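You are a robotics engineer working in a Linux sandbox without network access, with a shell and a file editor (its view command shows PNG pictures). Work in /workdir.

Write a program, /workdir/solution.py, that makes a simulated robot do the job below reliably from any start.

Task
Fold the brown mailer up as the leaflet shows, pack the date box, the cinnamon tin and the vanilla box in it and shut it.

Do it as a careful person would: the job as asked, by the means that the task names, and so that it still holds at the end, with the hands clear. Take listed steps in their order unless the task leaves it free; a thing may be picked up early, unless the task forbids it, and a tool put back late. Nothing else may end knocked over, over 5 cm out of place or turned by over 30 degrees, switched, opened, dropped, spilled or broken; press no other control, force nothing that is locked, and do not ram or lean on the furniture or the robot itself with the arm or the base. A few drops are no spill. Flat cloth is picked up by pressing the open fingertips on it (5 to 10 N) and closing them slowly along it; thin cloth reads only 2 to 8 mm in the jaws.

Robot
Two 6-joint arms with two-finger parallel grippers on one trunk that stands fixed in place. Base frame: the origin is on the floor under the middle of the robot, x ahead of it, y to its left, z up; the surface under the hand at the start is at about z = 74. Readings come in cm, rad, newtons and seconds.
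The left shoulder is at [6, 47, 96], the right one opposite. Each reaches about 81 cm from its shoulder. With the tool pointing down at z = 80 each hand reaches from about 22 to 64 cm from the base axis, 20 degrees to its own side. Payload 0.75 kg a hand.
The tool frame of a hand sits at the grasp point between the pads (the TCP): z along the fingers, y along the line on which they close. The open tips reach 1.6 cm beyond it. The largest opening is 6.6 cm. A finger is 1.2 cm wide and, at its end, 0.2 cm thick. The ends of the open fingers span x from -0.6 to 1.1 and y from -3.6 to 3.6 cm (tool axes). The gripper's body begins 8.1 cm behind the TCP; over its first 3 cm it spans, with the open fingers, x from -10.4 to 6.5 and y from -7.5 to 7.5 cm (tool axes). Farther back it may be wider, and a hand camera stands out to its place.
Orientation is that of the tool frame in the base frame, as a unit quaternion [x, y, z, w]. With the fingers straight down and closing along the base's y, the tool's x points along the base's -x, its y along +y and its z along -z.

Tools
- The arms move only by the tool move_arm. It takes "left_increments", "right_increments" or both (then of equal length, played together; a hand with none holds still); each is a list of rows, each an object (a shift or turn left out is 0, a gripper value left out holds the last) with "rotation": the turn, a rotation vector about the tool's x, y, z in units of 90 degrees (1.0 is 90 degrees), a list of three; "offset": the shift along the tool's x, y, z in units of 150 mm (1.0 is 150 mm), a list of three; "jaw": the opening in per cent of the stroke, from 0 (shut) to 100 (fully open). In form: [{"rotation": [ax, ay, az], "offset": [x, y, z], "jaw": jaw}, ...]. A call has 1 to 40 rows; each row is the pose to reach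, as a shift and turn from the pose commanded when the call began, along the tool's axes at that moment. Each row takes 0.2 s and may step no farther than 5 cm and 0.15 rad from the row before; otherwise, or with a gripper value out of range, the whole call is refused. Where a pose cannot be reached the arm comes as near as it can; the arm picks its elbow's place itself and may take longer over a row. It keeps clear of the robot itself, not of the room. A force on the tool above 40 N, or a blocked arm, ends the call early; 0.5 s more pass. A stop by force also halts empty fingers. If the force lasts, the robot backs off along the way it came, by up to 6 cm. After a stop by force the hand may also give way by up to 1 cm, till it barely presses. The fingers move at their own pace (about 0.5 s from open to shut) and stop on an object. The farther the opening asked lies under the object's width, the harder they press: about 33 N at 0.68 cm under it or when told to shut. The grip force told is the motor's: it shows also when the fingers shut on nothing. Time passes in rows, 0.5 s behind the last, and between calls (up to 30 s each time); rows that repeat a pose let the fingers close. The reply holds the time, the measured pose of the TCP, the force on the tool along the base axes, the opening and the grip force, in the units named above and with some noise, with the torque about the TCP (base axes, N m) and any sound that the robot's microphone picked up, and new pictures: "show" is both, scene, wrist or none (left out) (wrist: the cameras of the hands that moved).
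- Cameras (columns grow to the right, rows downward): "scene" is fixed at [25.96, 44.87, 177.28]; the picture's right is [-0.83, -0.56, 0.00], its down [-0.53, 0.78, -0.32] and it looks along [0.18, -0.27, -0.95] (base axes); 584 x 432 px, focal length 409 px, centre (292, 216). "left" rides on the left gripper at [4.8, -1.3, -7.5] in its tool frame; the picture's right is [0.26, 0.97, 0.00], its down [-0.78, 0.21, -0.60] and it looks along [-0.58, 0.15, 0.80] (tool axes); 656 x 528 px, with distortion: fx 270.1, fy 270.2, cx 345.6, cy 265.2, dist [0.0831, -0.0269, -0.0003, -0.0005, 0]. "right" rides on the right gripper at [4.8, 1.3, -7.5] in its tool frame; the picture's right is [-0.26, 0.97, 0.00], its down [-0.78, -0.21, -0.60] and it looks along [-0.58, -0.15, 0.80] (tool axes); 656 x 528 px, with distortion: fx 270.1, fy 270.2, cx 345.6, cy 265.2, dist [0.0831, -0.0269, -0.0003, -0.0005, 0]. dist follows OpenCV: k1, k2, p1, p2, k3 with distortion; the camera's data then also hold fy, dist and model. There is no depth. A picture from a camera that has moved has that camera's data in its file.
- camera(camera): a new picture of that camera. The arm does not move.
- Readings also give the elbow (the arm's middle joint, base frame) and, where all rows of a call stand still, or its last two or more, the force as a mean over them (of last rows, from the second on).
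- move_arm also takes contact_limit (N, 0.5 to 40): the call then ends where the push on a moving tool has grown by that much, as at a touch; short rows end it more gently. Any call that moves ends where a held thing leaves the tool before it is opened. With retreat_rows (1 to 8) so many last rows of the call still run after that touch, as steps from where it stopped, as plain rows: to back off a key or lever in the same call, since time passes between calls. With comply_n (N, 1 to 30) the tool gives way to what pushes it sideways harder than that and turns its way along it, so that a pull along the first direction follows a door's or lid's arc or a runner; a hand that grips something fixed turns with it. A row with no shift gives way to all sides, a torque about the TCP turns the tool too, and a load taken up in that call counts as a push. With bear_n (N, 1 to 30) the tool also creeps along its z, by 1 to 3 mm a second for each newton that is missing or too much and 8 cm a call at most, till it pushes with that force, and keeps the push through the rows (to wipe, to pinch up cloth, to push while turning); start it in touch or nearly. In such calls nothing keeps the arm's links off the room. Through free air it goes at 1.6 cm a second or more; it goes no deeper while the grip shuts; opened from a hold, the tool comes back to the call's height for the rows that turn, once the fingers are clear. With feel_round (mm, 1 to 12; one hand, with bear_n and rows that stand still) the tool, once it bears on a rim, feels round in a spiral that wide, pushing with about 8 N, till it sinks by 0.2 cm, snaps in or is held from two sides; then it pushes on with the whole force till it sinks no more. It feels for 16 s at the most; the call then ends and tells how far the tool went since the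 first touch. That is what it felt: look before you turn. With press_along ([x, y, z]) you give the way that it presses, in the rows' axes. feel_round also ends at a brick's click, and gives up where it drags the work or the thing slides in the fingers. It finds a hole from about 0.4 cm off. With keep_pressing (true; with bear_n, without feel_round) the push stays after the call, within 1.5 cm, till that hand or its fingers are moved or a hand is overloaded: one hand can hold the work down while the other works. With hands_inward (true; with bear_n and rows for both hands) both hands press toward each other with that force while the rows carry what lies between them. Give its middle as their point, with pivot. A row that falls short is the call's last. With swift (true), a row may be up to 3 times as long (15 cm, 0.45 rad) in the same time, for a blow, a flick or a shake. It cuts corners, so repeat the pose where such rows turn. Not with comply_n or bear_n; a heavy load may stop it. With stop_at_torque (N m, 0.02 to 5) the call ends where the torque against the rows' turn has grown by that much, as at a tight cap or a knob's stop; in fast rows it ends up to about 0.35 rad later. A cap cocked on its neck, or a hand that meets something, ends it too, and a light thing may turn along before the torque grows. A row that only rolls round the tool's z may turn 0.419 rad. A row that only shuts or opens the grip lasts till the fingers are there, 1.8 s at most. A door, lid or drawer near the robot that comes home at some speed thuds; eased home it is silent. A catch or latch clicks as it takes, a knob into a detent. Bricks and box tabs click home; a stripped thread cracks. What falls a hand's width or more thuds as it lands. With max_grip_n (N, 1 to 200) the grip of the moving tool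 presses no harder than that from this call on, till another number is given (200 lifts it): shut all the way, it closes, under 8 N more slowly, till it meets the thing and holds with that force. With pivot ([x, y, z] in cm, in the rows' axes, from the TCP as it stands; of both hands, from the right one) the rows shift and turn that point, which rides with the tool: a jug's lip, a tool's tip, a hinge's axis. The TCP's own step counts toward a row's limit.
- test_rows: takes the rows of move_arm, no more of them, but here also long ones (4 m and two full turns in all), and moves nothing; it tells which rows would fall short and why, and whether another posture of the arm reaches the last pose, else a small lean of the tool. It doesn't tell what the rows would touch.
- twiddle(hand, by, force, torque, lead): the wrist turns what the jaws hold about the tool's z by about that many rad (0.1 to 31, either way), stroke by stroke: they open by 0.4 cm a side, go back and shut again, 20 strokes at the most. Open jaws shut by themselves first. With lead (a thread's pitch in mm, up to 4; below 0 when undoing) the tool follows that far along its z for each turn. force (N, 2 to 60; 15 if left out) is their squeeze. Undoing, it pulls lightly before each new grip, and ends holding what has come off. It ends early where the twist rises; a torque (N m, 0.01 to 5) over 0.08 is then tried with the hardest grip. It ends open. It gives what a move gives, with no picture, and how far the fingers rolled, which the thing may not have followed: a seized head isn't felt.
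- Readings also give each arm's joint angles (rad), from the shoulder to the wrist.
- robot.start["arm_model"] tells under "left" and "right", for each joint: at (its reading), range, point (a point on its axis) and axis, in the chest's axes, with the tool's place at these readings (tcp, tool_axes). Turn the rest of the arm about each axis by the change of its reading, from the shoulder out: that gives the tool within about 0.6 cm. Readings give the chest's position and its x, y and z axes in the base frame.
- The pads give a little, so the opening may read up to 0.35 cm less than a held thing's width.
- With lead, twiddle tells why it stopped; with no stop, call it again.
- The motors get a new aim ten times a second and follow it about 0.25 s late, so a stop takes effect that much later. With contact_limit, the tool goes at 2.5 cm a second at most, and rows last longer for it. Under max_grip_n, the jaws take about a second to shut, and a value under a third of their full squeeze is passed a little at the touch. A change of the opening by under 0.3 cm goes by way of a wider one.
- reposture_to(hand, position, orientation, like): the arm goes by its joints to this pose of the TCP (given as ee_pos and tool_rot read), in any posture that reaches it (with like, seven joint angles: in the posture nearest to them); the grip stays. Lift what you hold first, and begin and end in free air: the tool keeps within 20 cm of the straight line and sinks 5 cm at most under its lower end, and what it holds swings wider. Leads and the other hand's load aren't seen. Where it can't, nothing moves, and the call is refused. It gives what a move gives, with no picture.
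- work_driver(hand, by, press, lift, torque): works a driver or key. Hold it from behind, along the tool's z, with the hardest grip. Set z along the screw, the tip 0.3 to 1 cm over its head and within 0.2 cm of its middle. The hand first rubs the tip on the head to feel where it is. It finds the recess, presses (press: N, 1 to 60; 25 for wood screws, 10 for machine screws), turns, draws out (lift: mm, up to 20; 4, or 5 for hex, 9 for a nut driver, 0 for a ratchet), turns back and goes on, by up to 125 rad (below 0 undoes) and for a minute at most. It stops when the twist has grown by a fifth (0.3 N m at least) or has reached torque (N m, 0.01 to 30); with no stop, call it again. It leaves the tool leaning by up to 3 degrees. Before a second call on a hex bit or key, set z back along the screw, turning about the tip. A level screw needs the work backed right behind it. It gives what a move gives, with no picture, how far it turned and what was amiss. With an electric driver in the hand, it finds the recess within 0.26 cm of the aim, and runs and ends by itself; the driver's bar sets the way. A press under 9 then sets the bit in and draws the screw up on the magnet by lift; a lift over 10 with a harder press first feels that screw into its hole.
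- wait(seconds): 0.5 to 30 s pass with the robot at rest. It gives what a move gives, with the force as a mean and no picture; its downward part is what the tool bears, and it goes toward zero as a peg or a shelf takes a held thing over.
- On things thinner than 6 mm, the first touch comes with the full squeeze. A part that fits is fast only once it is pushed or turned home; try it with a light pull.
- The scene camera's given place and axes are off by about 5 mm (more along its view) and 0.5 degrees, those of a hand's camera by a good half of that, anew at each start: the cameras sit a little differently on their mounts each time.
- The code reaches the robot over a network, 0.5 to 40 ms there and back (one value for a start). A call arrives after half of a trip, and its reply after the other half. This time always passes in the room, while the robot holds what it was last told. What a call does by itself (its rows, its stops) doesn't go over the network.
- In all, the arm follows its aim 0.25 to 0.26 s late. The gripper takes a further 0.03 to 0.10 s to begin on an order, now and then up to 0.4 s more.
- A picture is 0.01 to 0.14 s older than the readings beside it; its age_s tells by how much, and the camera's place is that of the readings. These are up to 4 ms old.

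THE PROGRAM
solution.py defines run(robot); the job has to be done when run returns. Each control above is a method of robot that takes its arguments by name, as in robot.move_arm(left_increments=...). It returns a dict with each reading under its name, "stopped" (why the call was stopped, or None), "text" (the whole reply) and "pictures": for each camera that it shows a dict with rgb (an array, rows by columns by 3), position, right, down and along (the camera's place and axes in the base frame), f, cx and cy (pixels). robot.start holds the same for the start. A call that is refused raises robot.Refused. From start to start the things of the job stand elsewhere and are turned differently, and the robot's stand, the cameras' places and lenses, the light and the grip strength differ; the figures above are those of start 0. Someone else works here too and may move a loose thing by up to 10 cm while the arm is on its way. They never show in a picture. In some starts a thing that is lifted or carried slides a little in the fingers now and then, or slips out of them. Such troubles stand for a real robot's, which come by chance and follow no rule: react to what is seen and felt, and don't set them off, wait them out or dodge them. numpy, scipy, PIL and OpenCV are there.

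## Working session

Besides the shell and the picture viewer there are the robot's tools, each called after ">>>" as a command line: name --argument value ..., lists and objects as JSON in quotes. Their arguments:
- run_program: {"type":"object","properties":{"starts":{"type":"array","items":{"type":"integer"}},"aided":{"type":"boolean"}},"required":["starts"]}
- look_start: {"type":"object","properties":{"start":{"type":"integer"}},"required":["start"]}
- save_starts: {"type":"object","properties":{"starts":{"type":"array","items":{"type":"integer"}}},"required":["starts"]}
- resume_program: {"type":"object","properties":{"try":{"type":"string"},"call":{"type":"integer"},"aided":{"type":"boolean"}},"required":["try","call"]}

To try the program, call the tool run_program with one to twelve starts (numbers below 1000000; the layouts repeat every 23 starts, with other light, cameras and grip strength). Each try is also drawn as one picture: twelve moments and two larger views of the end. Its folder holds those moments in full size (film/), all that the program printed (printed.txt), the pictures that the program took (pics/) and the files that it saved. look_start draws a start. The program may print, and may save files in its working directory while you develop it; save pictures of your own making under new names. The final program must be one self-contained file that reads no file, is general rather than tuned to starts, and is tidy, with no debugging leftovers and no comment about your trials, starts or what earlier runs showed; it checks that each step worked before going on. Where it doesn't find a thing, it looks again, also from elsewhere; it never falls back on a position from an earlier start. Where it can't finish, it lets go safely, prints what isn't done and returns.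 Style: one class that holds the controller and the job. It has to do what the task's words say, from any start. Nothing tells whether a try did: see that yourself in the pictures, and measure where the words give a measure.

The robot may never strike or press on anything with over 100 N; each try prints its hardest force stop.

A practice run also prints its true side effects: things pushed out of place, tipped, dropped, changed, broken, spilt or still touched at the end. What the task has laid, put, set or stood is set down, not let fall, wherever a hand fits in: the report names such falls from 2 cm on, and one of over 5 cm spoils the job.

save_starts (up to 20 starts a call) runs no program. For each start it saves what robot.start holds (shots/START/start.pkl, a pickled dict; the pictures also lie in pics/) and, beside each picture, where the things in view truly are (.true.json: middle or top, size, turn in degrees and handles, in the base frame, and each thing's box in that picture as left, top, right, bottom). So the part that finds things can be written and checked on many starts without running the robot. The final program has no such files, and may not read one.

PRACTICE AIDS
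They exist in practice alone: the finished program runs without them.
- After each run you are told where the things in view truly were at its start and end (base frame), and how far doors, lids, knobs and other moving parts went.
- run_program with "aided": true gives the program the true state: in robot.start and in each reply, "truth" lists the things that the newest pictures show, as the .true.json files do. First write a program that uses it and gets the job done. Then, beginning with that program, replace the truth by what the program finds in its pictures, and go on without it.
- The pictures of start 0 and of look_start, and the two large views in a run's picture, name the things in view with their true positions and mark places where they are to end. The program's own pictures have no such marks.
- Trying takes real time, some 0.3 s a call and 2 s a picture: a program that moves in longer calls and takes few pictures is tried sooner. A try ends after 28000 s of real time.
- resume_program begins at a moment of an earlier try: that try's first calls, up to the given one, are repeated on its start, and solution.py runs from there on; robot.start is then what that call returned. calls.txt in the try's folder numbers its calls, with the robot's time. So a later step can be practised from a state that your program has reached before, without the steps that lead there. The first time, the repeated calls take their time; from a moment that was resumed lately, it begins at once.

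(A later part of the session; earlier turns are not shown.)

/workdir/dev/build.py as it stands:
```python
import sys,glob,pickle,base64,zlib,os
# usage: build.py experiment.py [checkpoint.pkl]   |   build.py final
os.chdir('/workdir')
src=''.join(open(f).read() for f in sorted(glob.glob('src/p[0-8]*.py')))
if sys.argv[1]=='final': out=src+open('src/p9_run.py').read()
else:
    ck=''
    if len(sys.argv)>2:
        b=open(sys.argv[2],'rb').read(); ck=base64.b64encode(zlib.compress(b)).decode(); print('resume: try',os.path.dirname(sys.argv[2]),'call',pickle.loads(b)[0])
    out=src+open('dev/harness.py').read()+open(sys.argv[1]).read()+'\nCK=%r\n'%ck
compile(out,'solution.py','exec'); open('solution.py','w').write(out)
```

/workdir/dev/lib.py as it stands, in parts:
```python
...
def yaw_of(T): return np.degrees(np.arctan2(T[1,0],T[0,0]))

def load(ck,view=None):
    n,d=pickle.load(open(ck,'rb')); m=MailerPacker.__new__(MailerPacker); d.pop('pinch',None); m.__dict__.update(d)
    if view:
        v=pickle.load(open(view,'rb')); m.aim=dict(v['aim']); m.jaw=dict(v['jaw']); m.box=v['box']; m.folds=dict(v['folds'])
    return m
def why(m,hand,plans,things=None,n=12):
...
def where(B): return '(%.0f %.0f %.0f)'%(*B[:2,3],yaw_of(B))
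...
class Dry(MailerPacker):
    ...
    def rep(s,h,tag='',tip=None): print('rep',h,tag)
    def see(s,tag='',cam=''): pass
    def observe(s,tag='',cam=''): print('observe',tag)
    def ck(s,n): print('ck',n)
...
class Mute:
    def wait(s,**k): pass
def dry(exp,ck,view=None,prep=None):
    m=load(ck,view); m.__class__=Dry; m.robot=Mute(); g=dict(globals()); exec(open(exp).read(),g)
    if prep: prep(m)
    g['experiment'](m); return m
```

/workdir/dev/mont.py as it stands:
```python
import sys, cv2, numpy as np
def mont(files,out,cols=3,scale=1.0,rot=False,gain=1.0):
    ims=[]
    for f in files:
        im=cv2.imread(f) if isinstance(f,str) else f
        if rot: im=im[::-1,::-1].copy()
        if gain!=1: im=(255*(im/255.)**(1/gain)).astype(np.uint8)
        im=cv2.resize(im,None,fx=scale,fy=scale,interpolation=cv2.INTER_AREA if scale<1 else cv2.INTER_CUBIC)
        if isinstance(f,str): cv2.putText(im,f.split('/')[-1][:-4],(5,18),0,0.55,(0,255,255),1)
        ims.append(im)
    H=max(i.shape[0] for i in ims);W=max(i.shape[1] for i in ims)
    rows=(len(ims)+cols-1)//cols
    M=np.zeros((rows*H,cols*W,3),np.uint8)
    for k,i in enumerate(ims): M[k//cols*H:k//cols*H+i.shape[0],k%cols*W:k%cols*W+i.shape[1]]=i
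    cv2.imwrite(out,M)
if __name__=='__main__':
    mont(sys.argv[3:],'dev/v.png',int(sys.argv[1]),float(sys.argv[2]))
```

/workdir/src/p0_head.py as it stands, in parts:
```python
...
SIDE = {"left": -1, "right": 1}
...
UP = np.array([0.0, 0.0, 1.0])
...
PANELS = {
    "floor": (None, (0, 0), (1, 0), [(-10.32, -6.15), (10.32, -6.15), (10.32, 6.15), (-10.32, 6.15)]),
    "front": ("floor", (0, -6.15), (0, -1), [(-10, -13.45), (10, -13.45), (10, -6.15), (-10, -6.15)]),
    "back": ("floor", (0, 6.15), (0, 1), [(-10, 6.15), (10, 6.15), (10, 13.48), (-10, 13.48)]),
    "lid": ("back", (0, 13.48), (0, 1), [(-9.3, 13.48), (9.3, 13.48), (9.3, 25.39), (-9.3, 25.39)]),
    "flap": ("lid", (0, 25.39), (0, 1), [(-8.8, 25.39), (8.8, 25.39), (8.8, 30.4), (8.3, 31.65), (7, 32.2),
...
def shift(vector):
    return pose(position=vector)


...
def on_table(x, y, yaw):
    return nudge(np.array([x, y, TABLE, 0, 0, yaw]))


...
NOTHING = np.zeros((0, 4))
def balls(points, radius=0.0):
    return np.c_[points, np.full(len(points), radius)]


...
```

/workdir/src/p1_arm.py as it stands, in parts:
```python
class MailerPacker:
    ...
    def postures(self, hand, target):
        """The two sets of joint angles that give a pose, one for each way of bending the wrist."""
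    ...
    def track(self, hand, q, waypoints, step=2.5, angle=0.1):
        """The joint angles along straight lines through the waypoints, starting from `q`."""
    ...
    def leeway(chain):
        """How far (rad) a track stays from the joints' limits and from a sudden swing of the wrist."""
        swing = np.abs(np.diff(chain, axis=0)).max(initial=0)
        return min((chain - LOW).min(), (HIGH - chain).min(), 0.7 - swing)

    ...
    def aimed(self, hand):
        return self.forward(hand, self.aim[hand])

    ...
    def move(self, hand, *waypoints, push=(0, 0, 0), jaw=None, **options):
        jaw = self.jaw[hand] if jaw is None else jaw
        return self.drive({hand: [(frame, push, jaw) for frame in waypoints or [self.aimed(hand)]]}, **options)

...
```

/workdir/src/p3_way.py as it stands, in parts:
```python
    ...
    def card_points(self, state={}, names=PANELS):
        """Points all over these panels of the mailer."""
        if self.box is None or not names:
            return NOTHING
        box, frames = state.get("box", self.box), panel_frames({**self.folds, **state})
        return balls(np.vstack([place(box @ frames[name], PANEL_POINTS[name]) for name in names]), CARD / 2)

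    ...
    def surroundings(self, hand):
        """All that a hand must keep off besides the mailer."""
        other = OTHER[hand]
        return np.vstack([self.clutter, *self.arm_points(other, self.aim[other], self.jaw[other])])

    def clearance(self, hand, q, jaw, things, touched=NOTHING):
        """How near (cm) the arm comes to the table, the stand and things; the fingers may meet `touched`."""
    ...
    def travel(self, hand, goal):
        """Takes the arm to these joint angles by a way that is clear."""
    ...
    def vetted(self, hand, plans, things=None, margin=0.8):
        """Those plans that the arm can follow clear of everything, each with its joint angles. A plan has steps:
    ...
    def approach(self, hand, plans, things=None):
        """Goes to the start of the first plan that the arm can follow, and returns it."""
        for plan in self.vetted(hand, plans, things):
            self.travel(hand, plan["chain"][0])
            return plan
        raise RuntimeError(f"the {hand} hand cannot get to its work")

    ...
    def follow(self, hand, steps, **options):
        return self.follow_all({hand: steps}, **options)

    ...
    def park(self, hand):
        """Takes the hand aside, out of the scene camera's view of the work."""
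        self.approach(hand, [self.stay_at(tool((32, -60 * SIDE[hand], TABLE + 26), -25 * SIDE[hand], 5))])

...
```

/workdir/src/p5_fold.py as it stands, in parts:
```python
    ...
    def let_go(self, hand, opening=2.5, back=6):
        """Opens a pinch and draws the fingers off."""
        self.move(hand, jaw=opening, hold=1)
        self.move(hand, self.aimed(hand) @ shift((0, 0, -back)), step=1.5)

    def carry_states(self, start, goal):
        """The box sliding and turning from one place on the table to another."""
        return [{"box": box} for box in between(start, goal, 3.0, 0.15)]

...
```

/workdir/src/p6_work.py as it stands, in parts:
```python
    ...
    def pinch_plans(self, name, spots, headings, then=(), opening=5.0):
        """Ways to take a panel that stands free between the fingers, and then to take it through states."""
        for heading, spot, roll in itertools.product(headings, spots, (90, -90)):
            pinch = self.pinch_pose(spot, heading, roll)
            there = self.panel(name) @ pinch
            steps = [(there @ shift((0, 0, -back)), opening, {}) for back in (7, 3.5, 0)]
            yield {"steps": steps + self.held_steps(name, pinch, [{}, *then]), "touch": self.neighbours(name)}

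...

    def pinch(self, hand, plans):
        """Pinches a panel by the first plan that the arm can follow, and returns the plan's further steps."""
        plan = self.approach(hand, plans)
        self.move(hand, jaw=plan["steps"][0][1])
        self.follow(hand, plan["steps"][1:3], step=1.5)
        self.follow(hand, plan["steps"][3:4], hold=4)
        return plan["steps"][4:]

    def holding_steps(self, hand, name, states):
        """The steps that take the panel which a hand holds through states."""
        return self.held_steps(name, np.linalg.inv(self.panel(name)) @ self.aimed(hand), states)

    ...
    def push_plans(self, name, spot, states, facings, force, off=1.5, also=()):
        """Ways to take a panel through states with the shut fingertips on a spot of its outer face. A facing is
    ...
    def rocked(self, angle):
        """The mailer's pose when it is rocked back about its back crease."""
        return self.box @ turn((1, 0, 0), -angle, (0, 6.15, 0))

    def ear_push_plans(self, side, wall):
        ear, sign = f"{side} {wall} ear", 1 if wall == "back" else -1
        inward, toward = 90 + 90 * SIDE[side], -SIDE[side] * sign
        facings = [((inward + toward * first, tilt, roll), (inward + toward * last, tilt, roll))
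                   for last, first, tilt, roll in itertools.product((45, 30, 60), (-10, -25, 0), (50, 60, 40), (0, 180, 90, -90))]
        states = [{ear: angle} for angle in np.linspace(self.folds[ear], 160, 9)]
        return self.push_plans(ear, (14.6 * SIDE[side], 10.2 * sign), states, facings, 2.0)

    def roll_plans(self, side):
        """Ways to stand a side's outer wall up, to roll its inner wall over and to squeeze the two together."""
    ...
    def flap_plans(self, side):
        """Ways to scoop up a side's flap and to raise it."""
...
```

```bash
cd /workdir; ls runs/040_start1 | head -50; cat runs/040_start1/printed.txt | tail -30; cat dev/show.py; cat src/p2_see.py
```

```text
calls.txt
ck_creased.pkl
ck_hard.pkl
ck_up.pkl
film
film.png
log.pkl
pics
printed.txt
solution.py
v097.pkl
v106.pkl
v108.pkl
v110.pkl
v112.pkl
v114.pkl
v116.pkl
v118.pkl
v120.pkl
v122.pkl
v124.pkl
v128.pkl
v131.pkl
   [96] 90 l tip [-11.74   5.95   4.95] err [ 0.36 -0.2  -0.15] F [-0.74  2.6   1.4 ] w 0.22
   [97] up back=87 Lbackear=-4 | box off [0.1 0.1 0. ] [-0. -0.  4.]
== ck up call 97 t=120
   [101] ramp r tip [12.44  2.22  3.03] err [0.03 0.1  0.18] F [ 4.31 -1.02  2.19] w 0.01
   [105] 120 l tip [-11.75   4.18   4.59] err [ 0.2  -0.18 -0.24] F [0.63 0.43 7.4 ] w 0.17
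   [106]  Lbackear=-23 | box off [-0.3  0.1  0.2] [-1. -1.  1.]
   [107] 130 l tip [-11.74   3.48   4.34] err [ 0.02 -0.37 -0.34] F [-0.7   5.67  4.01] w 0.23
   [108]  Lbackear=-33 Rbackear=-5 | box off [-0.4  0.   0.2] [-0. -1.  1.]
   [109] 140 l tip [-11.59   2.8    3.97] err [-0.08 -0.49 -0.48] F [-1.05  5.39  5.51] w 0.23
   [110]  Lbackear=-46 Louter=2 Rbackear=-11 | box off [-0.4  0.1  0.4] [-0. -2.  2.]
   [111] 150 l tip [-11.31   2.18   3.62] err [-0.11 -0.54 -0.49] F [-1.43  5.3   7.11] w 0.23
   [112]  Lbackear=-55 Rbackear=-30 | box off [-0.4 -0.2  0. ] [-2. -0.  2.]
   [113] 158 l tip [-11.27   1.85   3.28] err [-0.07 -0.35 -0.32] F [-0.26  4.63  9.51] w 0.22
   [114]  Lbackear=-54 Rbackear=-45 | box off [-0.3 -0.4  0. ] [-3. -0.  1.]
   [115] 165 l tip [-11.31   1.73   3.06] err [-0.11 -0.08 -0.03] F [-0.84  3.99 12.81] w 0.26
   [116]  Lbackear=-58 Louter=3 Rbackear=-57 | box off [-0.3 -0.5  0.5] [-6. -3.  1.]
   [117] 171 l tip [-11.22   1.63   2.89] err [-0.02  0.1   0.27] F [ 0.01  0.58 20.5 ] w 0.29
   [118]  Lbackear=-65 Louter=6 Rbackear=-68 Router=-4 | box off [-0.4 -0.5  1.1] [-8. -6.  1.]
   [119] 176 l tip [-11.16   1.66   2.8 ] err [0.04 0.33 0.59] F [ 1.17 -3.38 26.79] w 0.35
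   [120]  Lbackear=-66 Lfrontear=6 Louter=6 Rbackear=-71 Router=-5 | box off [-0.4 -0.5  1.2] [-12.  -6.   1.]
   [122]  Lbackear=-66 Lfrontear=6 Louter=7 Rbackear=-72 Router=-5 | box off [-0.4 -0.5  1.2] [-12.  -6.   0.]
   [122] ramp r tip [12.15  1.64  3.02] err [-0.25 -0.48  0.16] F [ 1.43 -0.92  1.7 ] w 0.01
== ck hard call 122 t=140
   [124]  back=90 Lbackear=3 Lwing=9 Louter=2 Ltop=2 Rbackear=-41 Router=-2 | box off [-0.5 -0.8  1.1] [-1. -4. -3.]
   [128] 90 back=90 Lbackear=2 Lwing=9 Louter=2 Rbackear=-41 | box off [-0.5 -0.6  0.9] [-0. -4. -3.]
== ck creased call 128 t=165
   [131] free back=90 Lbackear=-9 Lwing=9 | box off [-0.1  0.1 -0.9] [0. 4. 0.]
# show.py RUN calls... [crop l t r b] [scale]
import sys,pickle,numpy as np,cv2
def show(run,calls,crop=None,k=1,cols=3,out='/workdir/dev/v.png',gain=1.0):
    ims=[]
    for c in calls:
        d=pickle.load(open(f'{run}/v{c:03d}.pkl','rb')); im=d['view']['rgb']
        if crop: im=im[crop[1]:crop[3],crop[0]:crop[2]]
        im=cv2.resize(np.clip(im*gain,0,255).astype(np.uint8),None,fx=k,fy=k,interpolation=cv2.INTER_CUBIC).copy()
        cv2.putText(im,str(c),(4,16),0,0.55,(255,255,0),2); ims.append(im)
    H=max(i.shape[0] for i in ims); W=max(i.shape[1] for i in ims)
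    ims=[np.pad(i,((0,H-i.shape[0]),(0,W-i.shape[1]),(0,0))) for i in ims]
    while len(ims)%cols and len(ims)>cols: ims.append(ims[0]*0)
    cv2.imwrite(out,np.vstack([np.hstack(ims[i:i+cols]) for i in range(0,len(ims),cols)])[...,::-1])
if __name__=='__main__':
    a=sys.argv
    show(a[1],[int(x) for x in a[2].split(',')],eval(a[3]) if len(a)>3 else None,float(a[4]) if len(a)>4 else 1,int(a[5]) if len(a)>5 else 3)
    # ----------------------------------------------------------------------------------------- seeing

    def look(self, camera):
        """A new picture, with its camera's calibrated pose."""
        view = dict(self.robot.camera(camera=camera)["pictures"][camera], camera=camera)
        view["given"] = pose(np.c_[view["right"], view["down"], view["along"]], view["position"])
        if camera in HANDS:
            view["readings"] = self.joints(camera) - self.zero[camera]
            view["given"] = np.linalg.inv(self.forward(camera, view["readings"])) @ view["given"]
        view["log"] = np.log(cv2.GaussianBlur(view["rgb"].astype(np.float32), (0, 0), 0.7) + 4)
        return self.posed(view)

    def posed(self, view):
        camera = view["camera"]
        frame = view["given"] @ nudge(self.mount[camera])
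        if camera in HANDS:
            frame = self.forward(camera, view["readings"] + self.zero[camera]) @ frame
        return dict(view, pose=frame)

    @staticmethod
    def card_shade(view, brown_spots):
        """An image in which card is higher than the table, and the mask of where it is one or the other."""
        red, green, blue = np.moveaxis(view["log"], -1, 0)
        hue, warmth = 0.7 * (green - blue) - (red - green), red - blue
        pixels = project(view, brown_spots)
        values = np.array([sample(image, pixels, 0) for image in (hue, warmth, green)])
        usual = np.median(values[:, (values[1] > 0.15) & (values[2] > 3.9)], axis=1)
        brown = (np.abs(hue - usual[0]) < 0.17) & (np.abs(warmth - usual[1]) < 0.27) & (green > usual[2] - 0.8)
        return hue + 0.12 * green, brown

    @staticmethod
    def match_edges(view, shade, usable, points, normals, reach, least):
        """Searches across the model's edges for the steepest fall of `shade`. Returns the points that found
        one, the pixels of those falls and the edges' normals in the picture."""
        pixels = project(view, points)
        run = project(view, points + 0.1 * np.cross(UP, normals)) - pixels
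        across = unit(run[:, ::-1] * (1, -1) + 1e-9)
        across *= np.sign(((project(view, points + 0.1 * normals) - pixels) * across).sum(1))[:, None]
        line = pixels[:, None] + across[:, None] * np.arange(-reach - 3, reach + 4)[:, None]
        windows = np.lib.stride_tricks.sliding_window_view
        fall = windows(sample(shade, line), 7, 1) @ np.array([1, 1, 1, 0, -1, -1, -1]) / 3
        fall *= windows(sample(usable.astype(np.float32), line) > 0.9, 7, 1)[..., [0, -1]].all(-1)
        best = fall[:, 1:-1].argmax(1) + 1
        before, peak, after = (fall[np.arange(len(best)), best + k] for k in (-1, 0, 1))
        offset = best - reach + np.clip((before - after) / np.minimum(2 * (before - 2 * peak + after), -1e-6), -1, 1)
        found = peak > least
        return points[found], (pixels + across * offset[:, None])[found], across[found]

    @staticmethod
    def misses(view, match, moved=np.eye(4)):
        points, pixels, across = match
        return ((project(view, place(moved, points)) - pixels) * across).sum(1)

    @staticmethod
    def blank_edges(step=0.6):
        corners = HALF_OUTLINE + [(-u, v) for u, v in HALF_OUTLINE[-2::-1]]
        points, normals = along_edges(corners, step)
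        return points + CARD * UP, normals

    def search_blank(self, view, middle, span, yaws):
        """The pose at which the flat blank's outline best fits a picture laid on the table."""
        cell, half = 0.4, 85
        steps = np.arange(-half - round(span / cell), half + round(span / cell) + 1) * cell
        grid = np.stack(np.broadcast_arrays(middle[0] + steps, middle[1] + steps[:, None], TABLE + CARD), -1)
        shade, brown = self.card_shade(view, grid[half:-half:2, half:-half:2].reshape(-1, 3))
        pixels = project(view, grid)
        flat = cv2.GaussianBlur(sample(shade, pixels), (0, 0), 1.0)
        usable = cv2.erode((sample(brown, pixels, 0) > 0).astype(np.float32), np.ones((5, 5)))
        slopes = np.clip(np.stack(np.gradient(flat)[::-1], -1), -0.025, 0.025) * usable[..., None]
        slopes = cv2.GaussianBlur(slopes, (0, 0), 1.2)
        points, normals = self.blank_edges()
        results = []
        for yaw in yaws:
            template = np.zeros((2 * half + 1, 2 * half + 1, 2), np.float32)
            column, row = (np.round(points @ about_z(yaw).T / cell).astype(int)[:, :2] + half).T
            template[row, column] = -(normals @ about_z(yaw).T)[:, :2]
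            _, score, _, (column, row) = cv2.minMaxLoc(cv2.matchTemplate(slopes, template, cv2.TM_CCORR))
            results.append((score, *grid[row + half, column + half, :2], yaw))
        return on_table(*max(results)[1:])

    def fit_blank(self, view, frame, freedom):
        """Refines where the flat blank lies as this view has it. Returns that pose and the matched edges."""
        points, normals = self.blank_edges()
        shade, brown = self.card_shade(view, place(frame, points * 0.6))
        scale = view["f"] / np.linalg.norm(view["pose"][:3, 3] - frame[:3, 3])
        local = dict(view, pose=np.linalg.inv(frame) @ view["pose"])
        change = np.zeros(6)
        for reach in (1.6, 1.1, 0.7, 0.4, 0.3):
            reach = max(round(reach * scale), 3)
            moved = dict(view, pose=np.linalg.inv(nudge(change * freedom)) @ local["pose"])
            match = self.match_edges(moved, shade, brown, points, normals, reach, 0.04)
            change = least_squares(lambda x: np.r_[self.misses(local, match, nudge(x * freedom)), x], change,
                                   loss="cauchy", f_scale=max(reach / 5, 0.7)).x
        good = np.abs(self.misses(local, match, nudge(change * freedom))) < 1.5
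        return frame @ nudge(change * freedom), tuple(part[good] for part in match)

    def find_blank(self):
        """Finds the flat blank in the scene camera's picture."""
        view = self.look("scene")
        frame = self.search_blank(view, (42, 15), 32, np.radians(np.arange(0, 360, 4)))
        frame, match = self.fit_blank(view, frame, np.array([1, 1, 0, 0, 0, 0.1]))
        if len(match[0]) < 70:
            raise RuntimeError("the blank is not to be seen")
        self.box = frame
        return view, match

    def match_fingers(self, views):
        """The edges of the open fingertips in a hand's pictures, in the tool's frame."""
        hand = views[0]["camera"]
        mirror = np.array([1, -SIDE[hand], 1])
        edges = [along_edges(corners, 0.08, 0.5) for corners in FINGER_OUTLINES]
        points, normals = (np.vstack(part) for part in zip(*edges))
        points, normals = (points + TIP[2] * UP) * mirror, -normals * mirror
        dark = -np.sqrt(np.mean([view["rgb"].max(2) for view in views], 0)).astype(np.float32)
        local, change = dict(views[0], pose=views[0]["given"]), np.zeros(3)
        for reach in (20, 10, 5):
            moved = dict(local, pose=shift(-change) @ local["pose"])
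            match = self.match_edges(moved, dark, dark < 0, points, normals, reach, 1.0)
            change = least_squares(lambda x: np.r_[self.misses(local, match, shift(x)), x], change,
                                   loss="cauchy", f_scale=reach / 4).x
        return match

    def adjust(self, sightings, fingers):
        """Fits the joints' zeros, the cameras' mounts and the blank's pose to all that was seen of it."""
        spread = np.r_[[0.03] * 12, ([0.3] * 3 + [0.008] * 3) * 2, 0.5, 0.5, 1.0, [0.008] * 3, 2, 2, 0.05]
        start = self.box

        def errors(scaled):
            values = scaled * spread
            self.zero["left"], self.zero["right"], self.mount["left"], self.mount["right"], self.mount["scene"] = (
                values[:30].reshape(5, 6))
            self.box = start @ nudge(np.array([*values[30:32], 0, 0, 0, values[32]]))
            blank = [self.misses(self.posed(view), match, self.box) for view, match in sightings]
            tips = [2 * self.misses(dict(view, pose=view["given"] @ nudge(self.mount[view["camera"]])), match)
                    for view, match in fingers]
            return np.concatenate(blank + tips)

        def softened(scaled):
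            error = errors(scaled)
            return np.r_[error / (1 + (error / 2) ** 2) ** 0.25, 6 * scaled]

        before = dict(self.zero)
        error = errors(least_squares(softened, np.zeros(len(spread)), max_nfev=30).x)
        for hand in HANDS:
            self.aim[hand] = self.aim[hand] + self.zero[hand] - before[hand]
        return np.median(np.abs(error))
```

View /workdir/start0/pics/000_scene.png

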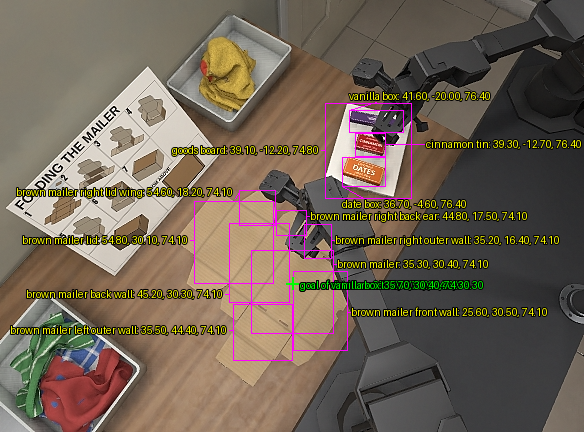

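```bash
cd /workdir/dev; cat > e17.py <<'EOF'
def ears(m,h,top=150):
    for wall in ('back','front'):
        ear=f'{h} {wall} ear'
        P=next(m.vetted(h,m.ear_push_plans(h,wall,top),margin=0.4)); m.travel(h,P['chain'][0]); m.move(h,jaw=0); S=P['steps']
        m.follow(h,S[1:6],step=1.2,hold=1)
        m.follow(h,S[6:],step=1.2,hold=1); m.rep(h,'top'); m.robot.wait(seconds=12); m.see()
        m.follow(h,[(p,j,{ear:s[ear]}) for p,j,s in S[5:-1][::-1]],step=1.5); m.move(h,m.aimed(h)@shift((0,0,-7))); m.folds[ear]=90; m.observe('ear done')
def experiment(m):
    E='left back ear'; goal=on_table(36,23,np.radians(-98)); m.folds[E]=0
    m.box=on_table(*m.box[:2,3],np.radians(yaw_of(m.box)))
    m.follow('left',m.holding_steps('left',E,m.carry_states(m.box,goal)),step=1.5,hold=1)
    R=55
    states=[{'box':m.rocked(w),E:np.interp(w,(20,90),(0,45))} for w in np.linspace(0,R,6)[1:]]
    m.follow('left',m.holding_steps('left',E,states),step=1.5,hold=1); m.rep('left','rocked'); m.observe('rocked'); m.ck('rocked')
    tilt=np.degrees(np.arccos(m.box[2,2]))
    then=[{'front':91*k,'box':m.rocked(-tilt*k)} for k in np.linspace(0,1,7)[1:]]
    S=m.pinch('right',m.pinch_plans('front',[(7.3,-10.6)],[135,145,125],then,6.6)); m.rep('right','pinched'); m.see()
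    m.let_go('left',4,6); m.park('left')
    m.follow('right',S[:3],step=1.5,hold=1); m.rep('right','half'); m.see()
    m.follow('right',S[3:],step=1.5,hold=1); m.move('right',push=-12*UP,hold=1); m.rep('right','down'); m.observe('held'); m.ck('held')
    ears(m,'left'); m.ck('ears')
EOF
python3 - <<'EOF'
import re
s=open('/workdir/src/p6_work.py').read()
s=s.replace("def ear_push_plans(self, side, wall):","def ear_push_plans(self, side, wall, last_angle):").replace("np.linspace(self.folds[ear], 160, 9)","np.linspace(self.folds[ear], last_angle, 9)")
open('/workdir/src/p6_work.py','w').write(s)
EOF
python3 -c "
from lib import *
import time;t=time.time()
m=dry('e17.py','../runs/040_start1/ck_creased.pkl'); print(time.time()-t)"
```

```text
rep left rocked
observe rocked
ck rockedTraceback (most recent call last):
  File "<string>", line 4, in <module>
    m=dry('e17.py','../runs/040_start1/ck_creased.pkl'); print(time.time()-t)
  File "/workdir/dev/lib.py", line 63, in dry
    g['experiment'](m); return m
    ~~~~~~~~~~~~~~~^^^
  File "<string>", line 17, in experiment
  File "src", line 889, in pinch
  File "src", line 628, in approach
RuntimeError: the right hand cannot get to its work
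```

```bash
cd /workdir/dev; cat > t7.py <<'EOF'
from lib import *
E='left back ear'
for st in [(36,23,-98),(35,22,-95),(34,21,-95),(36,21,-105),(34,20,-100)]:
  for R in (45,55,65):
    m=load('../runs/040_start1/ck_creased.pkl'); m.__class__=Dry; m.robot=Mute(); m.folds[E]=0
    m.box=on_table(*m.box[:2,3],np.radians(yaw_of(m.box)))
    goal=on_table(st[0],st[1],np.radians(st[2]))
    m.follow('left',m.holding_steps('left',E,m.carry_states(m.box,goal)),step=1.5,hold=1)
    states=[{'box':m.rocked(w),E:np.interp(w,(20,90),(0,45))} for w in np.linspace(0,R,6)[1:]]
    m.follow('left',m.holding_steps('left',E,states),step=1.5,hold=1)
    then=[{'front':91*k,'box':m.rocked(-R*k)} for k in np.linspace(0,1,7)[1:]]
    print(st,R,[int(next(m.vetted('right',m.pinch_plans('front',[(7.3,-10.6)],[h],then,6.6),m.clutter),None) is not None) for h in (115,125,135,145,155)])
    if st==(36,23,-98) and R==55: why(m,'right',m.pinch_plans('front',[(7.3,-10.6)],[135,145,125],then,6.6))
EOF
python3 t7.py
```

```text
(36, 23, -98) 45 [1, 1, 1, 0, 0]
(36, 23, -98) 55 [1, 1, 1, 0, 0]
z [ 0.09  0.7  -0.71] lee 0.27 clear [7.1 5.2 1.7 1.7 1.7 1.7 1.7 1.7 1.7 1.7]
  lee -0.60 step 9 joint 5 swing 0.19
  lee -0.44 step 9 joint 3 swing 0.19
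z [ 0.07  0.57 -0.82] lee 0.21 clear [7.6 5.3 2.7 2.7 2.7 2.7 2.7 2.7 2.7 2.7]
  lee -0.58 step 9 joint 5 swing 0.19
(36, 23, -98) 65 [1, 1, 1, 1, 0]
(35, 22, -95) 45 [1, 1, 0, 0, 0]
(35, 22, -95) 55 [1, 1, 1, 0, 0]
(35, 22, -95) 65 [1, 1, 1, 1, 0]
(34, 21, -95) 45 [1, 1, 0, 0, 0]
(34, 21, -95) 55 [1, 1, 1, 0, 0]
(34, 21, -95) 65 [1, 1, 1, 1, 0]
(36, 21, -105) 45 [1, 1, 0, 0, 0]
(36, 21, -105) 55 [1, 1, 1, 0, 0]
(36, 21, -105) 65 [1, 1, 1, 0, 0]
(34, 20, -100) 45 [1, 1, 0, 0, 0]
(34, 20, -100) 55 [1, 1, 0, 0, 0]
(34, 20, -100) 65 [1, 1, 0, 0, 0]
```

```bash
cd /workdir/dev; python3 - <<'EOF'
s=open('/workdir/src/p6_work.py').read()
s=s.replace("def pinch(self, hand, plans):","def pinch(self, hand, plans, things=None):").replace("plan = self.approach(hand, plans)\n        self.move(hand, jaw=plan","plan = self.approach(hand, plans, things)\n        self.move(hand, jaw=plan")
open('/workdir/src/p6_work.py','w').write(s)
s=open('e17.py').read()
s=s.replace("[135,145,125],then,6.6))","[135,125],then,6.6),m.clutter)")
open('e17.py','w').write(s)
EOF
python3 -c "
from lib import *
import time;t=time.time()
m=dry('e17.py','../runs/040_start1/ck_creased.pkl'); print(time.time()-t)" && cd .. && python3 dev/build.py dev/e17.py runs/040_start1/ck_creased.pkl
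```

```text
rep left rocked
observe rocked
ck rocked
rep right pinched
rep right half
rep right down
observe held
ck heldTraceback (most recent call last):
  File "<string>", line 4, in <module>
    m=dry('e17.py','../runs/040_start1/ck_creased.pkl'); print(time.time()-t)
  File "/workdir/dev/lib.py", line 63, in dry
    g['experiment'](m); return m
    ~~~~~~~~~~~~~~~^^^
  File "<string>", line 21, in experiment
  File "<string>", line 4, in ears
StopIteration
```

```bash
cd /workdir/dev; cat > t7.py <<'EOF'
from lib import *
src=open('e17.py').read().replace("ears(m,'left'); m.ck('ears')","pass")
open('/tmp/x.py','w').write(src)
m=dry('/tmp/x.py','../runs/040_start1/ck_creased.pkl')
print({k:round(v) for k,v in m.folds.items() if abs(v)>1},where(m.box))
why(m,'left',m.ear_push_plans('left','back',150),n=14)
EOF
python3 t7.py | tail -32
```

```text
rep left rocked
observe rocked
ck rocked
rep right pinched
rep right half
rep right down
observe held
ck held
{'front': 91, 'back': 90, 'left front ear': 1, 'left back ear': 22, 'left outer': 2, 'left top': 1, 'left wing': 9, 'right back ear': -41} (36 23 -98)
z [ 0.46 -0.61 -0.64] lee 0.13 clear [ 5.   2.2  1.6  1.2  0.8  1.2  1.8  1.1 -0.4 -0.8 -1. ]
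z [ 0.46 -0.61 -0.64] lee 0.38 clear [ 5.   2.2  1.6  1.2  0.8  1.2  1.8  1.1 -0.4 -0.8 -1. ]
z [ 0.46 -0.61 -0.64] lee 0.45 clear [ 5.1  1.5  1.   0.7  0.3  0.7  1.2  1.2  0.7  0.3 -0.7]
z [ 0.46 -0.61 -0.64] lee 0.10 clear [ 5.1  1.5  1.   0.7  0.3  0.7  1.2  1.2  0.7  0.3 -0.7]
z [ 0.46 -0.61 -0.64] lee 0.46 clear [ 5.4  1.6  1.1  0.7  0.9  1.5  1.   0.6  0.2 -0.7 -1.2]
z [ 0.46 -0.61 -0.64] lee 0.38 clear [ 5.4  1.6  1.1  0.7  0.9  1.5  1.   0.6  0.2 -0.7 -1.2]
z [ 0.46 -0.61 -0.64] lee 0.46 clear [ 5.4  1.6  1.1  0.7  0.3  1.3  2.   0.9  0.2 -0.4 -0.9]
z [ 0.46 -0.61 -0.64] lee 0.37 clear [ 5.4  1.6  1.1  0.7  0.3  1.3  2.   0.9  0.2 -0.4 -0.9]
  lee -0.04 step 10 joint 5 swing 0.24
z [ 0.52 -0.69 -0.5 ] lee 0.24 clear [ 4.6  1.5  1.6  1.7  1.6  1.7  1.8  0.8 -0.4 -1.2 -1. ]
z [ 0.52 -0.69 -0.5 ] lee 0.37 clear [ 2.6  0.1  0.2  0.2  0.2 -0.1 -0.8 -0.6 -0.5 -0.4 -1.3]
  lee -0.07 step 10 joint 5 swing 0.24
z [ 0.52 -0.69 -0.5 ] lee 0.38 clear [ 5.1  2.4  1.7  1.1  1.2  1.2  1.2  1.3  0.1 -1.2 -1.2]
z [ 0.52 -0.69 -0.5 ] lee 0.24 clear [ 5.1  2.4  1.7  1.1  1.2  1.2  1.2  1.3  0.1 -1.2 -1.2]
z [ 0.52 -0.69 -0.5 ] lee 0.37 clear [ 5.1  2.4  1.7  1.1  1.2  1.1  1.2  0.  -0.6 -0.9 -1.2]
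z [ 0.52 -0.69 -0.5 ] lee 0.23 clear [ 5.1  2.4  1.7  1.1  1.2  1.1  1.2  0.  -0.6 -0.9 -1.2]
```

```bash
cd /workdir/dev; cat >> lib.py <<'EOF'
def culprit(m,hand,plan,things=None):
    """nearest thing per step"""
    things=m.surroundings(hand) if things is None else things
    path,jaws,states=zip(*plan['steps']); touch=plan.get('touch',())
    ch=max((m.track(hand,q,path,99,9)[1:] for q in m.postures(hand,path[0])),key=m.leeway); out=[]
    for q,j,s in zip(ch,jaws,states):
        c={n:(m.clearance(hand,q,j,NOTHING,m.card_points(s,[n])) if n in touch else m.clearance(hand,q,j,m.card_points(s,[n]),balls(np.array([[500,0,0]])))) for n in PANELS}
        c['things']=m.clearance(hand,q,j,things,balls(np.array([[500,0,0]]))); c['none']=m.clearance(hand,q,j,NOTHING,balls(np.array([[500,0,0]])))-1e-6
        n=min(c,key=c.get); out.append('%s %.1f'%(n.replace('left ','L').replace('right ','R'),c[n]))
    return 'lee %.2f '%m.leeway(ch)+' | '.join(out)
def margin_of(m,hand,plan,things=None,floor=-9):
    things=m.surroundings(hand) if things is None else things
    path,jaws,states=zip(*plan['steps']); touch=plan.get('touch',()); rest=[x for x in PANELS if x not in touch]
    ch=max((m.track(hand,q,path,99,9)[1:] for q in m.postures(hand,path[0])),key=m.leeway); lw=m.leeway(ch)
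    if lw<0.03: return -9,lw
    w=9
    for q,j,f in list(zip(ch,jaws,states))[::-1]:
        w=min(w,m.clearance(hand,q,j,np.vstack([things,m.card_points(f,rest)]),m.card_points(f,touch)))
        if w<floor: break
    return w,lw
EOF
cat > t7.py <<'EOF'
from lib import *
m=dry('/tmp/x.py','../runs/040_start1/ck_creased.pkl')
m.folds['left wing']=0
side='left'
for wall,other in (('back',0),('back',90),('front',0),('front',90)):
    ear, sign = f"{side} {wall} ear", 1 if wall == "back" else -1
    m.folds['left back ear']=m.folds['left front ear']=other; m.folds[ear]=0
    inward, toward = 90 + 90 * SIDE[side], -SIDE[side] * sign
    states = [{ear: angle} for angle in np.linspace(0, 150, 7)]
    R=[]
    for last,first,tilt,roll,v in itertools.product((15,30,45),(-10,15),(25,35,50),(0,180,90,-90),(10.2,11.0)):
        P=next(m.push_plans(ear,(14.6*SIDE[side],v*sign),states,[((inward+toward*first,tilt,roll),(inward+toward*last,tilt,roll))],2.0))
        R.append((margin_of(m,'left',P,floor=0),(last,first,tilt,roll,v),P))
    R.sort(key=lambda r:-r[0][0]); print(wall,other)
    for r in R[:5]: print('  ',np.round(r[0],2),r[1])
    print(culprit(m,'left',R[0][2]))
EOF
time python3 t7.py | tail -32
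```

```text
rep right half
rep right down
observe held
ck held
back 0
   [0.34 0.55] (30, 15, 50, 180, 10.2)
   [0.34 0.42] (30, -10, 50, 180, 10.2)
   [0.04 0.56] (30, 15, 50, 90, 11.0)
   [0.03 0.44] (30, -10, 50, 90, 10.2)
   [0.03 0.56] (30, 15, 50, 90, 10.2)
lee 0.55 Lwing 4.2 | Lwing 0.7 | Lwing 0.9 | Lwing 1.3 | Lwing 1.1 | Linner 1.2 | Linner 1.2 | Lfront ear 0.8 | Lwing 0.3
back 90
   [0.06 0.34] (45, -10, 50, 0, 11.0)
   [0.04 0.56] (30, 15, 50, 90, 11.0)
   [-0.02  0.44] (30, -10, 50, 180, 11.0)
   [-0.02  0.57] (30, 15, 50, 180, 11.0)
   [-0.02  0.42] (30, -10, 50, 180, 10.2)
lee 0.34 Lwing 4.6 | Lwing 2.5 | Lwing 2.3 | Lwing 2.1 | Lwing 1.7 | Lwing 2.2 | Lfront ear 0.6 | Lfront ear 0.1 | Lfront ear 0.3
front 0
   [0.65 0.47] (15, -10, 25, 90, 11.0)
   [0.63 0.49] (15, -10, 25, 90, 10.2)
   [0.49 0.49] (15, -10, 35, 90, 10.2)
   [0.46 0.51] (15, -10, 50, 90, 11.0)
   [0.42 0.5 ] (15, -10, 50, 90, 10.2)
lee 0.47 front 6.6 | none 3.7 | Louter 3.7 | Louter 3.7 | Lwing 2.9 | Lwing 1.5 | Lwing 0.7 | Lwing 0.7 | Lwing 1.1
front 90
   [0.65 0.47] (15, -10, 25, 90, 11.0)
   [0.63 0.49] (15, -10, 25, 90, 10.2)
   [0.49 0.49] (15, -10, 35, 90, 10.2)
   [0.46 0.51] (15, -10, 50, 90, 11.0)
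   [0.42 0.5 ] (15, -10, 50, 90, 10.2)
lee 0.47 front 6.6 | none 3.7 | Louter 3.7 | Louter 3.7 | Lwing 2.9 | Lback ear 1.5 | Lwing 0.7 | Lwing 0.7 | Lwing 1.1
real	0m35.576s
user	0m35.380s
sys	0m0.159s
```

```bash
cd /workdir/dev; python3 - <<'EOF'
s=open('/workdir/src/p6_work.py').read()
s=s.replace("for last, first, tilt, roll in itertools.product((45, 30, 60), (-10, -25, 0), (50, 60, 40), (0, 180, 90, -90))]",
"for last, first, tilt, roll in (((30, -10, 50, 180), (30, -10, 50, 90)) if sign > 0 else ((15, -10, 35, 90), (15, -10, 35, -90)))]")
open('/workdir/src/p6_work.py','w').write(s)
s=open('e17.py').read()
s=s.replace("margin=0.4","margin=-1.0")
open('e17.py','w').write(s)
EOF
python3 -c "
from lib import *
import time;t=time.time()
m=dry('e17.py','../runs/040_start1/ck_creased.pkl'); print(time.time()-t)" | tail -3 && cd .. && python3 dev/build.py dev/e17.py runs/040_start1/ck_creased.pkl
```

```text
observe ear done
ck ears
1.2209208011627197
resume: try runs/040_start1 call 128
```

>>> resume_program --try "runs/040_start1" --call 128 --aided true

```text
start 1: the program ran to its end; ended at 247 s after 41 calls; force stops 0; side effects: kit box front is still touched; picture: runs/041_start1/film.png
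truly, at the start (base frame, cm): brown mailer middle [34.6, 19.7, 74.1], turned -80.0 degrees; date box middle [52.7, -15.7, 76.4], turned 149.0 degrees; brown mailer inside top [35.0, 19.8, 74.3], turned -80.0 degrees; cinnamon tin middle [48.8, -23.3, 76.4], turned 153.0 degrees; vanilla box middle [45.2, -30.1, 76.4], turned 156.0 degrees; brown mailer right inner wall middle [38.5, -1.8, 74.1], turned to 0.0 degrees (shut 90.0, open 0.0); brown mailer right wall top middle [37.8, 2.0, 74.1], turned to 0.0 degrees (shut 90.0, open 0.0); brown mailer right outer wall middle [37.1, 6.0, 74.1], turned to -0.0 degrees (shut 90.0, open 0.0); brown mailer front wall middle [25.0, 18.0, 74.1], turned to 0.0 degrees (shut 90.0, open 0.0); brown mailer right front ear middle [27.4, 5.4, 74.1], turned to -0.0 degrees (shut 90.0, open 0.0); goods board middle [49.0, -22.8, 74.8], turned 152.0 degrees; brown mailer back wall middle [44.2, 21.5, 74.1], turned to -0.0 degrees (shut 90.0, open 0.0); brown mailer right back ear middle [46.4, 8.9, 74.1], turned to 0.0 degrees (shut 90.0, open 0.0); brown mailer left front ear middle [22.8, 30.5, 74.1], turned to -0.0 degrees (shut 90.0, open 0.0); brown mailer left outer wall middle [32.1, 33.5, 74.1], turned to 0.0 degrees (shut 90.0, open 0.0); brown mailer left back ear middle [41.8, 34.0, 74.1], turned to 0.0 degrees (shut 90.0, open 0.0)
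truly, at the end (base frame, cm): brown mailer middle [38.8, 21.9, 74.1], turned -91.0 degrees; date box middle [52.7, -15.7, 76.4], turned 149.0 degrees; brown mailer inside top [39.2, 21.9, 74.3], turned -91.0 degrees; cinnamon tin middle [48.8, -23.3, 76.4], turned 153.0 degrees; vanilla box middle [45.2, -30.1, 76.4], turned 156.0 degrees; brown mailer right front ear middle [32.4, 9.3, 77.7], turned to 0.8 degrees (shut 90.0, open 0.0); brown mailer front wall middle [32.6, 22.0, 77.8], turned to 89.3 degrees (shut 90.0, open 0.0); brown mailer right outer wall middle [38.5, 7.9, 74.2], turned to 0.4 degrees (shut 90.0, open 0.0); brown mailer left front ear middle [35.5, 31.5, 77.7], turned to 98.8 degrees (shut 90.0, open 0.0); brown mailer left wall top middle [39.1, 39.9, 74.2], turned to 1.0 degrees (shut 90.0, open 0.0); brown mailer left inner wall middle [39.2, 43.8, 74.3], turned to 0.8 degrees (shut 90.0, open 0.0); brown mailer left outer wall middle [39.0, 35.9, 74.2], turned to -0.0 degrees (shut 90.0, open 0.0); brown mailer left lid wing middle [46.4, 33.6, 87.4], turned to 15.7 degrees (shut 90.0, open 0.0); brown mailer left back ear middle [42.9, 31.8, 78.0], turned to 90.2 degrees (shut 90.0, open 0.0); brown mailer right wall top middle [38.4, 3.9, 74.2], turned to -0.4 degrees (shut 90.0, open 0.0); brown mailer right back ear middle [45.9, 9.1, 77.5], turned to -15.5 degrees (shut 90.0, open 0.0)
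truly, parts that move: brown mailer right inner wall turns from 90 (shut) to 0 (open) degrees: 0 at the start, -0.8 to 0 on the way, -0.4 at the end; brown mailer right wall top turns from 90 (shut) to 0 (open) degrees: 0 at the start, -1.1 to 0.5 on the way, -0.4 at the end; brown mailer right outer wall turns from 90 (shut) to 0 (open) degrees: -0 at the start, -4.9 to 0.6 on the way, 0.4 at the end; brown mailer front wall turns from 90 (shut) to 0 (open) degrees: 0 at the start, 0 to 89.6 on the way, 89.3 at the end; brown mailer right front ear turns from 90 (shut) to 0 (open) degrees: -0 at the start, -0 to 0.9 on the way, 0.8 at the end; brown mailer back wall turns from 90 (shut) to 0 (open) degrees: -0 at the start, -0.2 to 89.8 on the way, 81.5 at the end; brown mailer right back ear turns from 90 (shut) to 0 (open) degrees: 0 at the start, -72.1 to 1.2 on the way, -15.5 at the end; brown mailer left front ear turns from 90 (shut) to 0 (open) degrees: -0 at the start, -0 to 165.2 on the way, 98.8 at the end
   [130] rocked l tip [-12.03   5.57   5.22] err [-0.26  0.07  0.11] F [ 0.86 -2.75 -1.13] w 0.2
   [131] rocked back=75 Lbackear=20 Lwing=32 Rbackear=-4 | box off [ 0.3  1.3 -0.1] [18. -6.  6.]
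== ck rocked call 131 t=171
   [136] pinched r tip [  7.08 -10.73   0.21] err [-0.22 -0.13  0.  ] F [ 4.37 -3.16  0.64] w 0.2
   [137]  back=74 Lbackear=20 Lwing=32 | box off [-0.  -0.  -0.1] [ 0.  0. -0.]
   [146] half r tip [ 6.97 -9.46  3.9 ] err [-0.33 -0.19  0.57] F [ 3.67 -2.92  1.99] w 0.22
   [147]  back=74 front=37 Rbackear=-6 | box off [-0.1  0.1  0.3] [-4. -0. -0.]
   [149] down r tip [ 7.05 -5.97  4.74] err [-0.25  0.1   0.14] F [ 4.11 -1.73 15.72] w 0.21
   [150] held back=75 front=89 Lbackear=4 Rbackear=-16 | box off [ 0.   0.2 -0.1] [-0. -0. -0.]
== ck held call 150 t=197
   [154] top l tip [-6.35  4.67  4.62] err [-0.13  0.06 -0.12] F [-0.  -1.4  1. ] w 0.0
   [156]  back=82 front=90 Lbackear=152 Lwing=16 Rbackear=-16 | box off [ 0.   0.1 -0. ] [-0.  0. -0.]
   [159] ear done front=90 Lbackear=90 Lwing=16 Rbackear=-16 | box off [0.  0.1 0. ] [ 0.  0. -0.]
   [164] top l tip [-6.33 -3.5   4.13] err [-0.01 -0.14 -0.09] F [-0.21  1.6   0.49] w 0.0
   [166]  back=82 front=89 Lbackear=90 Lwing=16 Rbackear=-16 | box off [ 0.1  0.1 -0. ] [-0. -0. -0.]
   [169] ear done front=89 Lbackear=90 Lfrontear=99 Lwing=16 Rbackear=-16 | box off [ 0.1  0.1 -0. ] [-0. -0. -0.]
== ck ears call 169 t=247
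```

```bash
cd /workdir; python3 dev/show.py runs/041_start1 131,137,147,150,156,169 "(110,110,400,390)" 1.6 3; ls runs/041_start1/film
```

```text
00_114s.png
01_129s.png
02_135s.png
03_163s.png
04_171s.png
05_179s.png
06_194s.png
07_197s.png
08_218s.png
09_244s.png
10_244s.png
11_247s.png
```

View /workdir/dev/v.png

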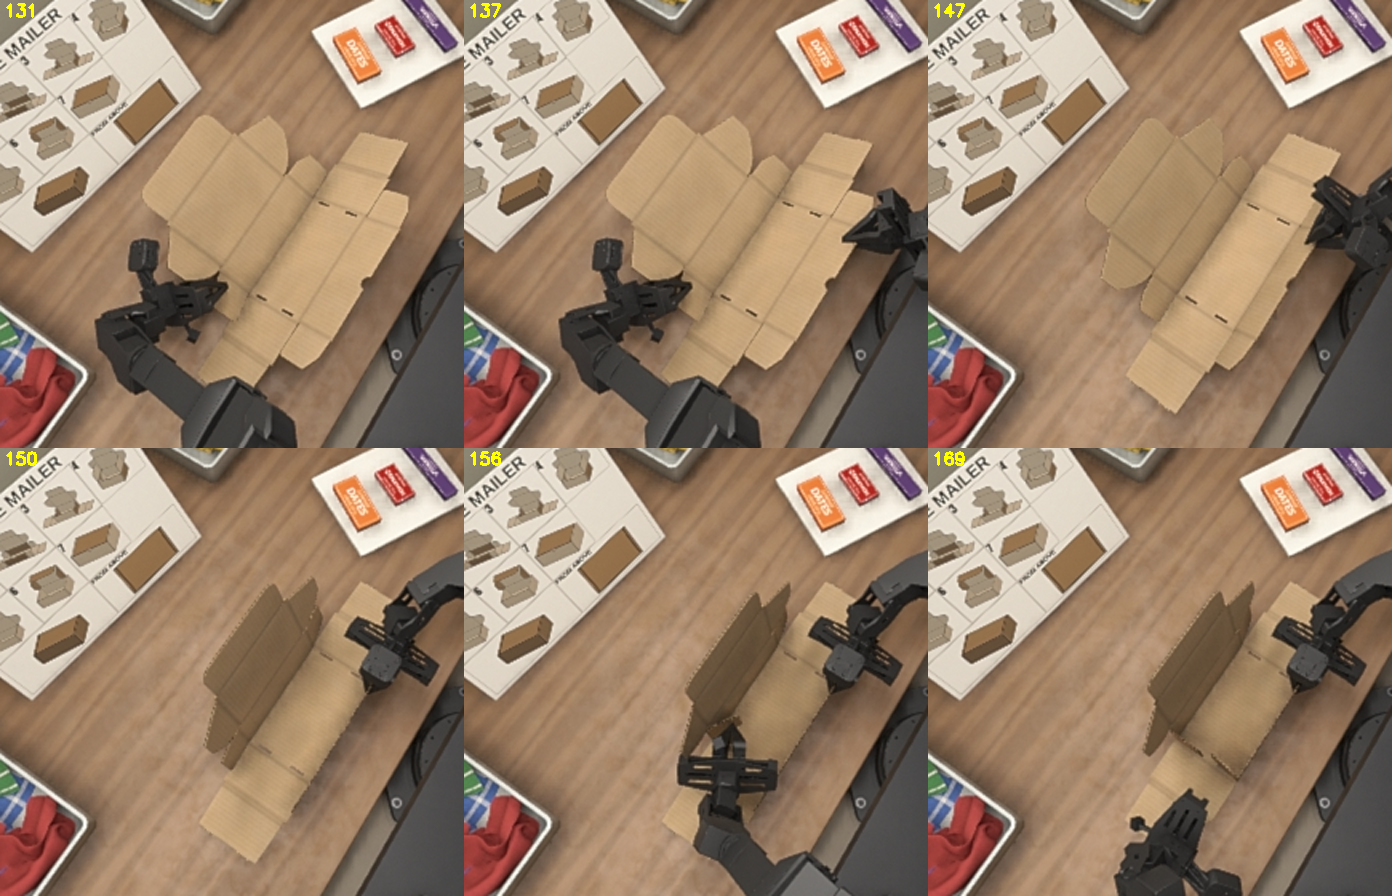

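```bash
cd /workdir/dev; cat > e18.py <<'EOF'
def experiment(m):
    h='left'; flat=m.box; A=m.aimed('right'); m.move('right',shift(3.5*UP)@A,step=1,hold=1); m.box=shift(2*UP)@m.box; m.park('left'); m.observe('lifted')
    P=next(m.vetted(h,m.flap_plans(h),margin=0)); m.travel(h,P['chain'][0]); S=P['steps']; m.follow('left',S[1:2],step=1.5); m.follow('left',S[2:5],step=0.8,hold=1); m.rep('left','under'); m.see()
    m.move('right',A,push=-15*UP,step=1,hold=1); m.box=flat; m.folds['front']=91; m.folds['left outer']=0
    S=next(m.vetted('left',m.flap_plans('left'),margin=-1))['steps']; m.see('lowered')
    m.follow('left',S[5:8],step=1,hold=1); m.rep('left','45'); m.see()
    m.follow('left',S[8:],step=1,hold=1); m.rep('left','85'); m.see(); m.see('','left'); m.ck('raised')
    m.robot.wait(seconds=6)
    m.follow(h,S[6:-1][::-1],step=1.5,hold=1); m.move(h,m.aimed(h)@shift((0,0,-7))); m.park(h); m.observe('sprung'); m.ck('sprung')
    P=next(m.vetted(h,m.roll_plans(h),margin=-0.5)); m.travel(h,P['chain'][0]); S=P['steps']; m.move(h,jaw=0)
    m.follow(h,S[1:7],step=1.2,hold=1); m.rep(h,'up'); m.see(); m.ck('stood')
    for k in range(7,16):
        m.follow(h,S[k:k+1],step=0.8,hold=1)
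        if k>=9: m.rep(h,'roll %d'%S[k][2]['left top']); m.see('',h)
    m.move(h,jaw=0,hold=4); m.rep(h,'shut'); m.see('',h); m.see(); m.ck('squeezed')
    m.let_go(h,4,8); m.see('',h); m.park(h); m.observe('after'); m.ck('rolled')
EOF
python3 -c "
from lib import *
import time;t=time.time()
m=dry('e18.py','../runs/041_start1/ck_ears.pkl'); print(time.time()-t)" | tail -8
```

```text
rep left roll 70
rep left roll 80
rep left roll 90
rep left shut
ck squeezed
observe after
ck rolled
0.7414038181304932
```

```bash
cd /workdir; python3 dev/build.py dev/e18.py runs/041_start1/ck_ears.pkl
```

```text
resume: try runs/041_start1 call 169
```

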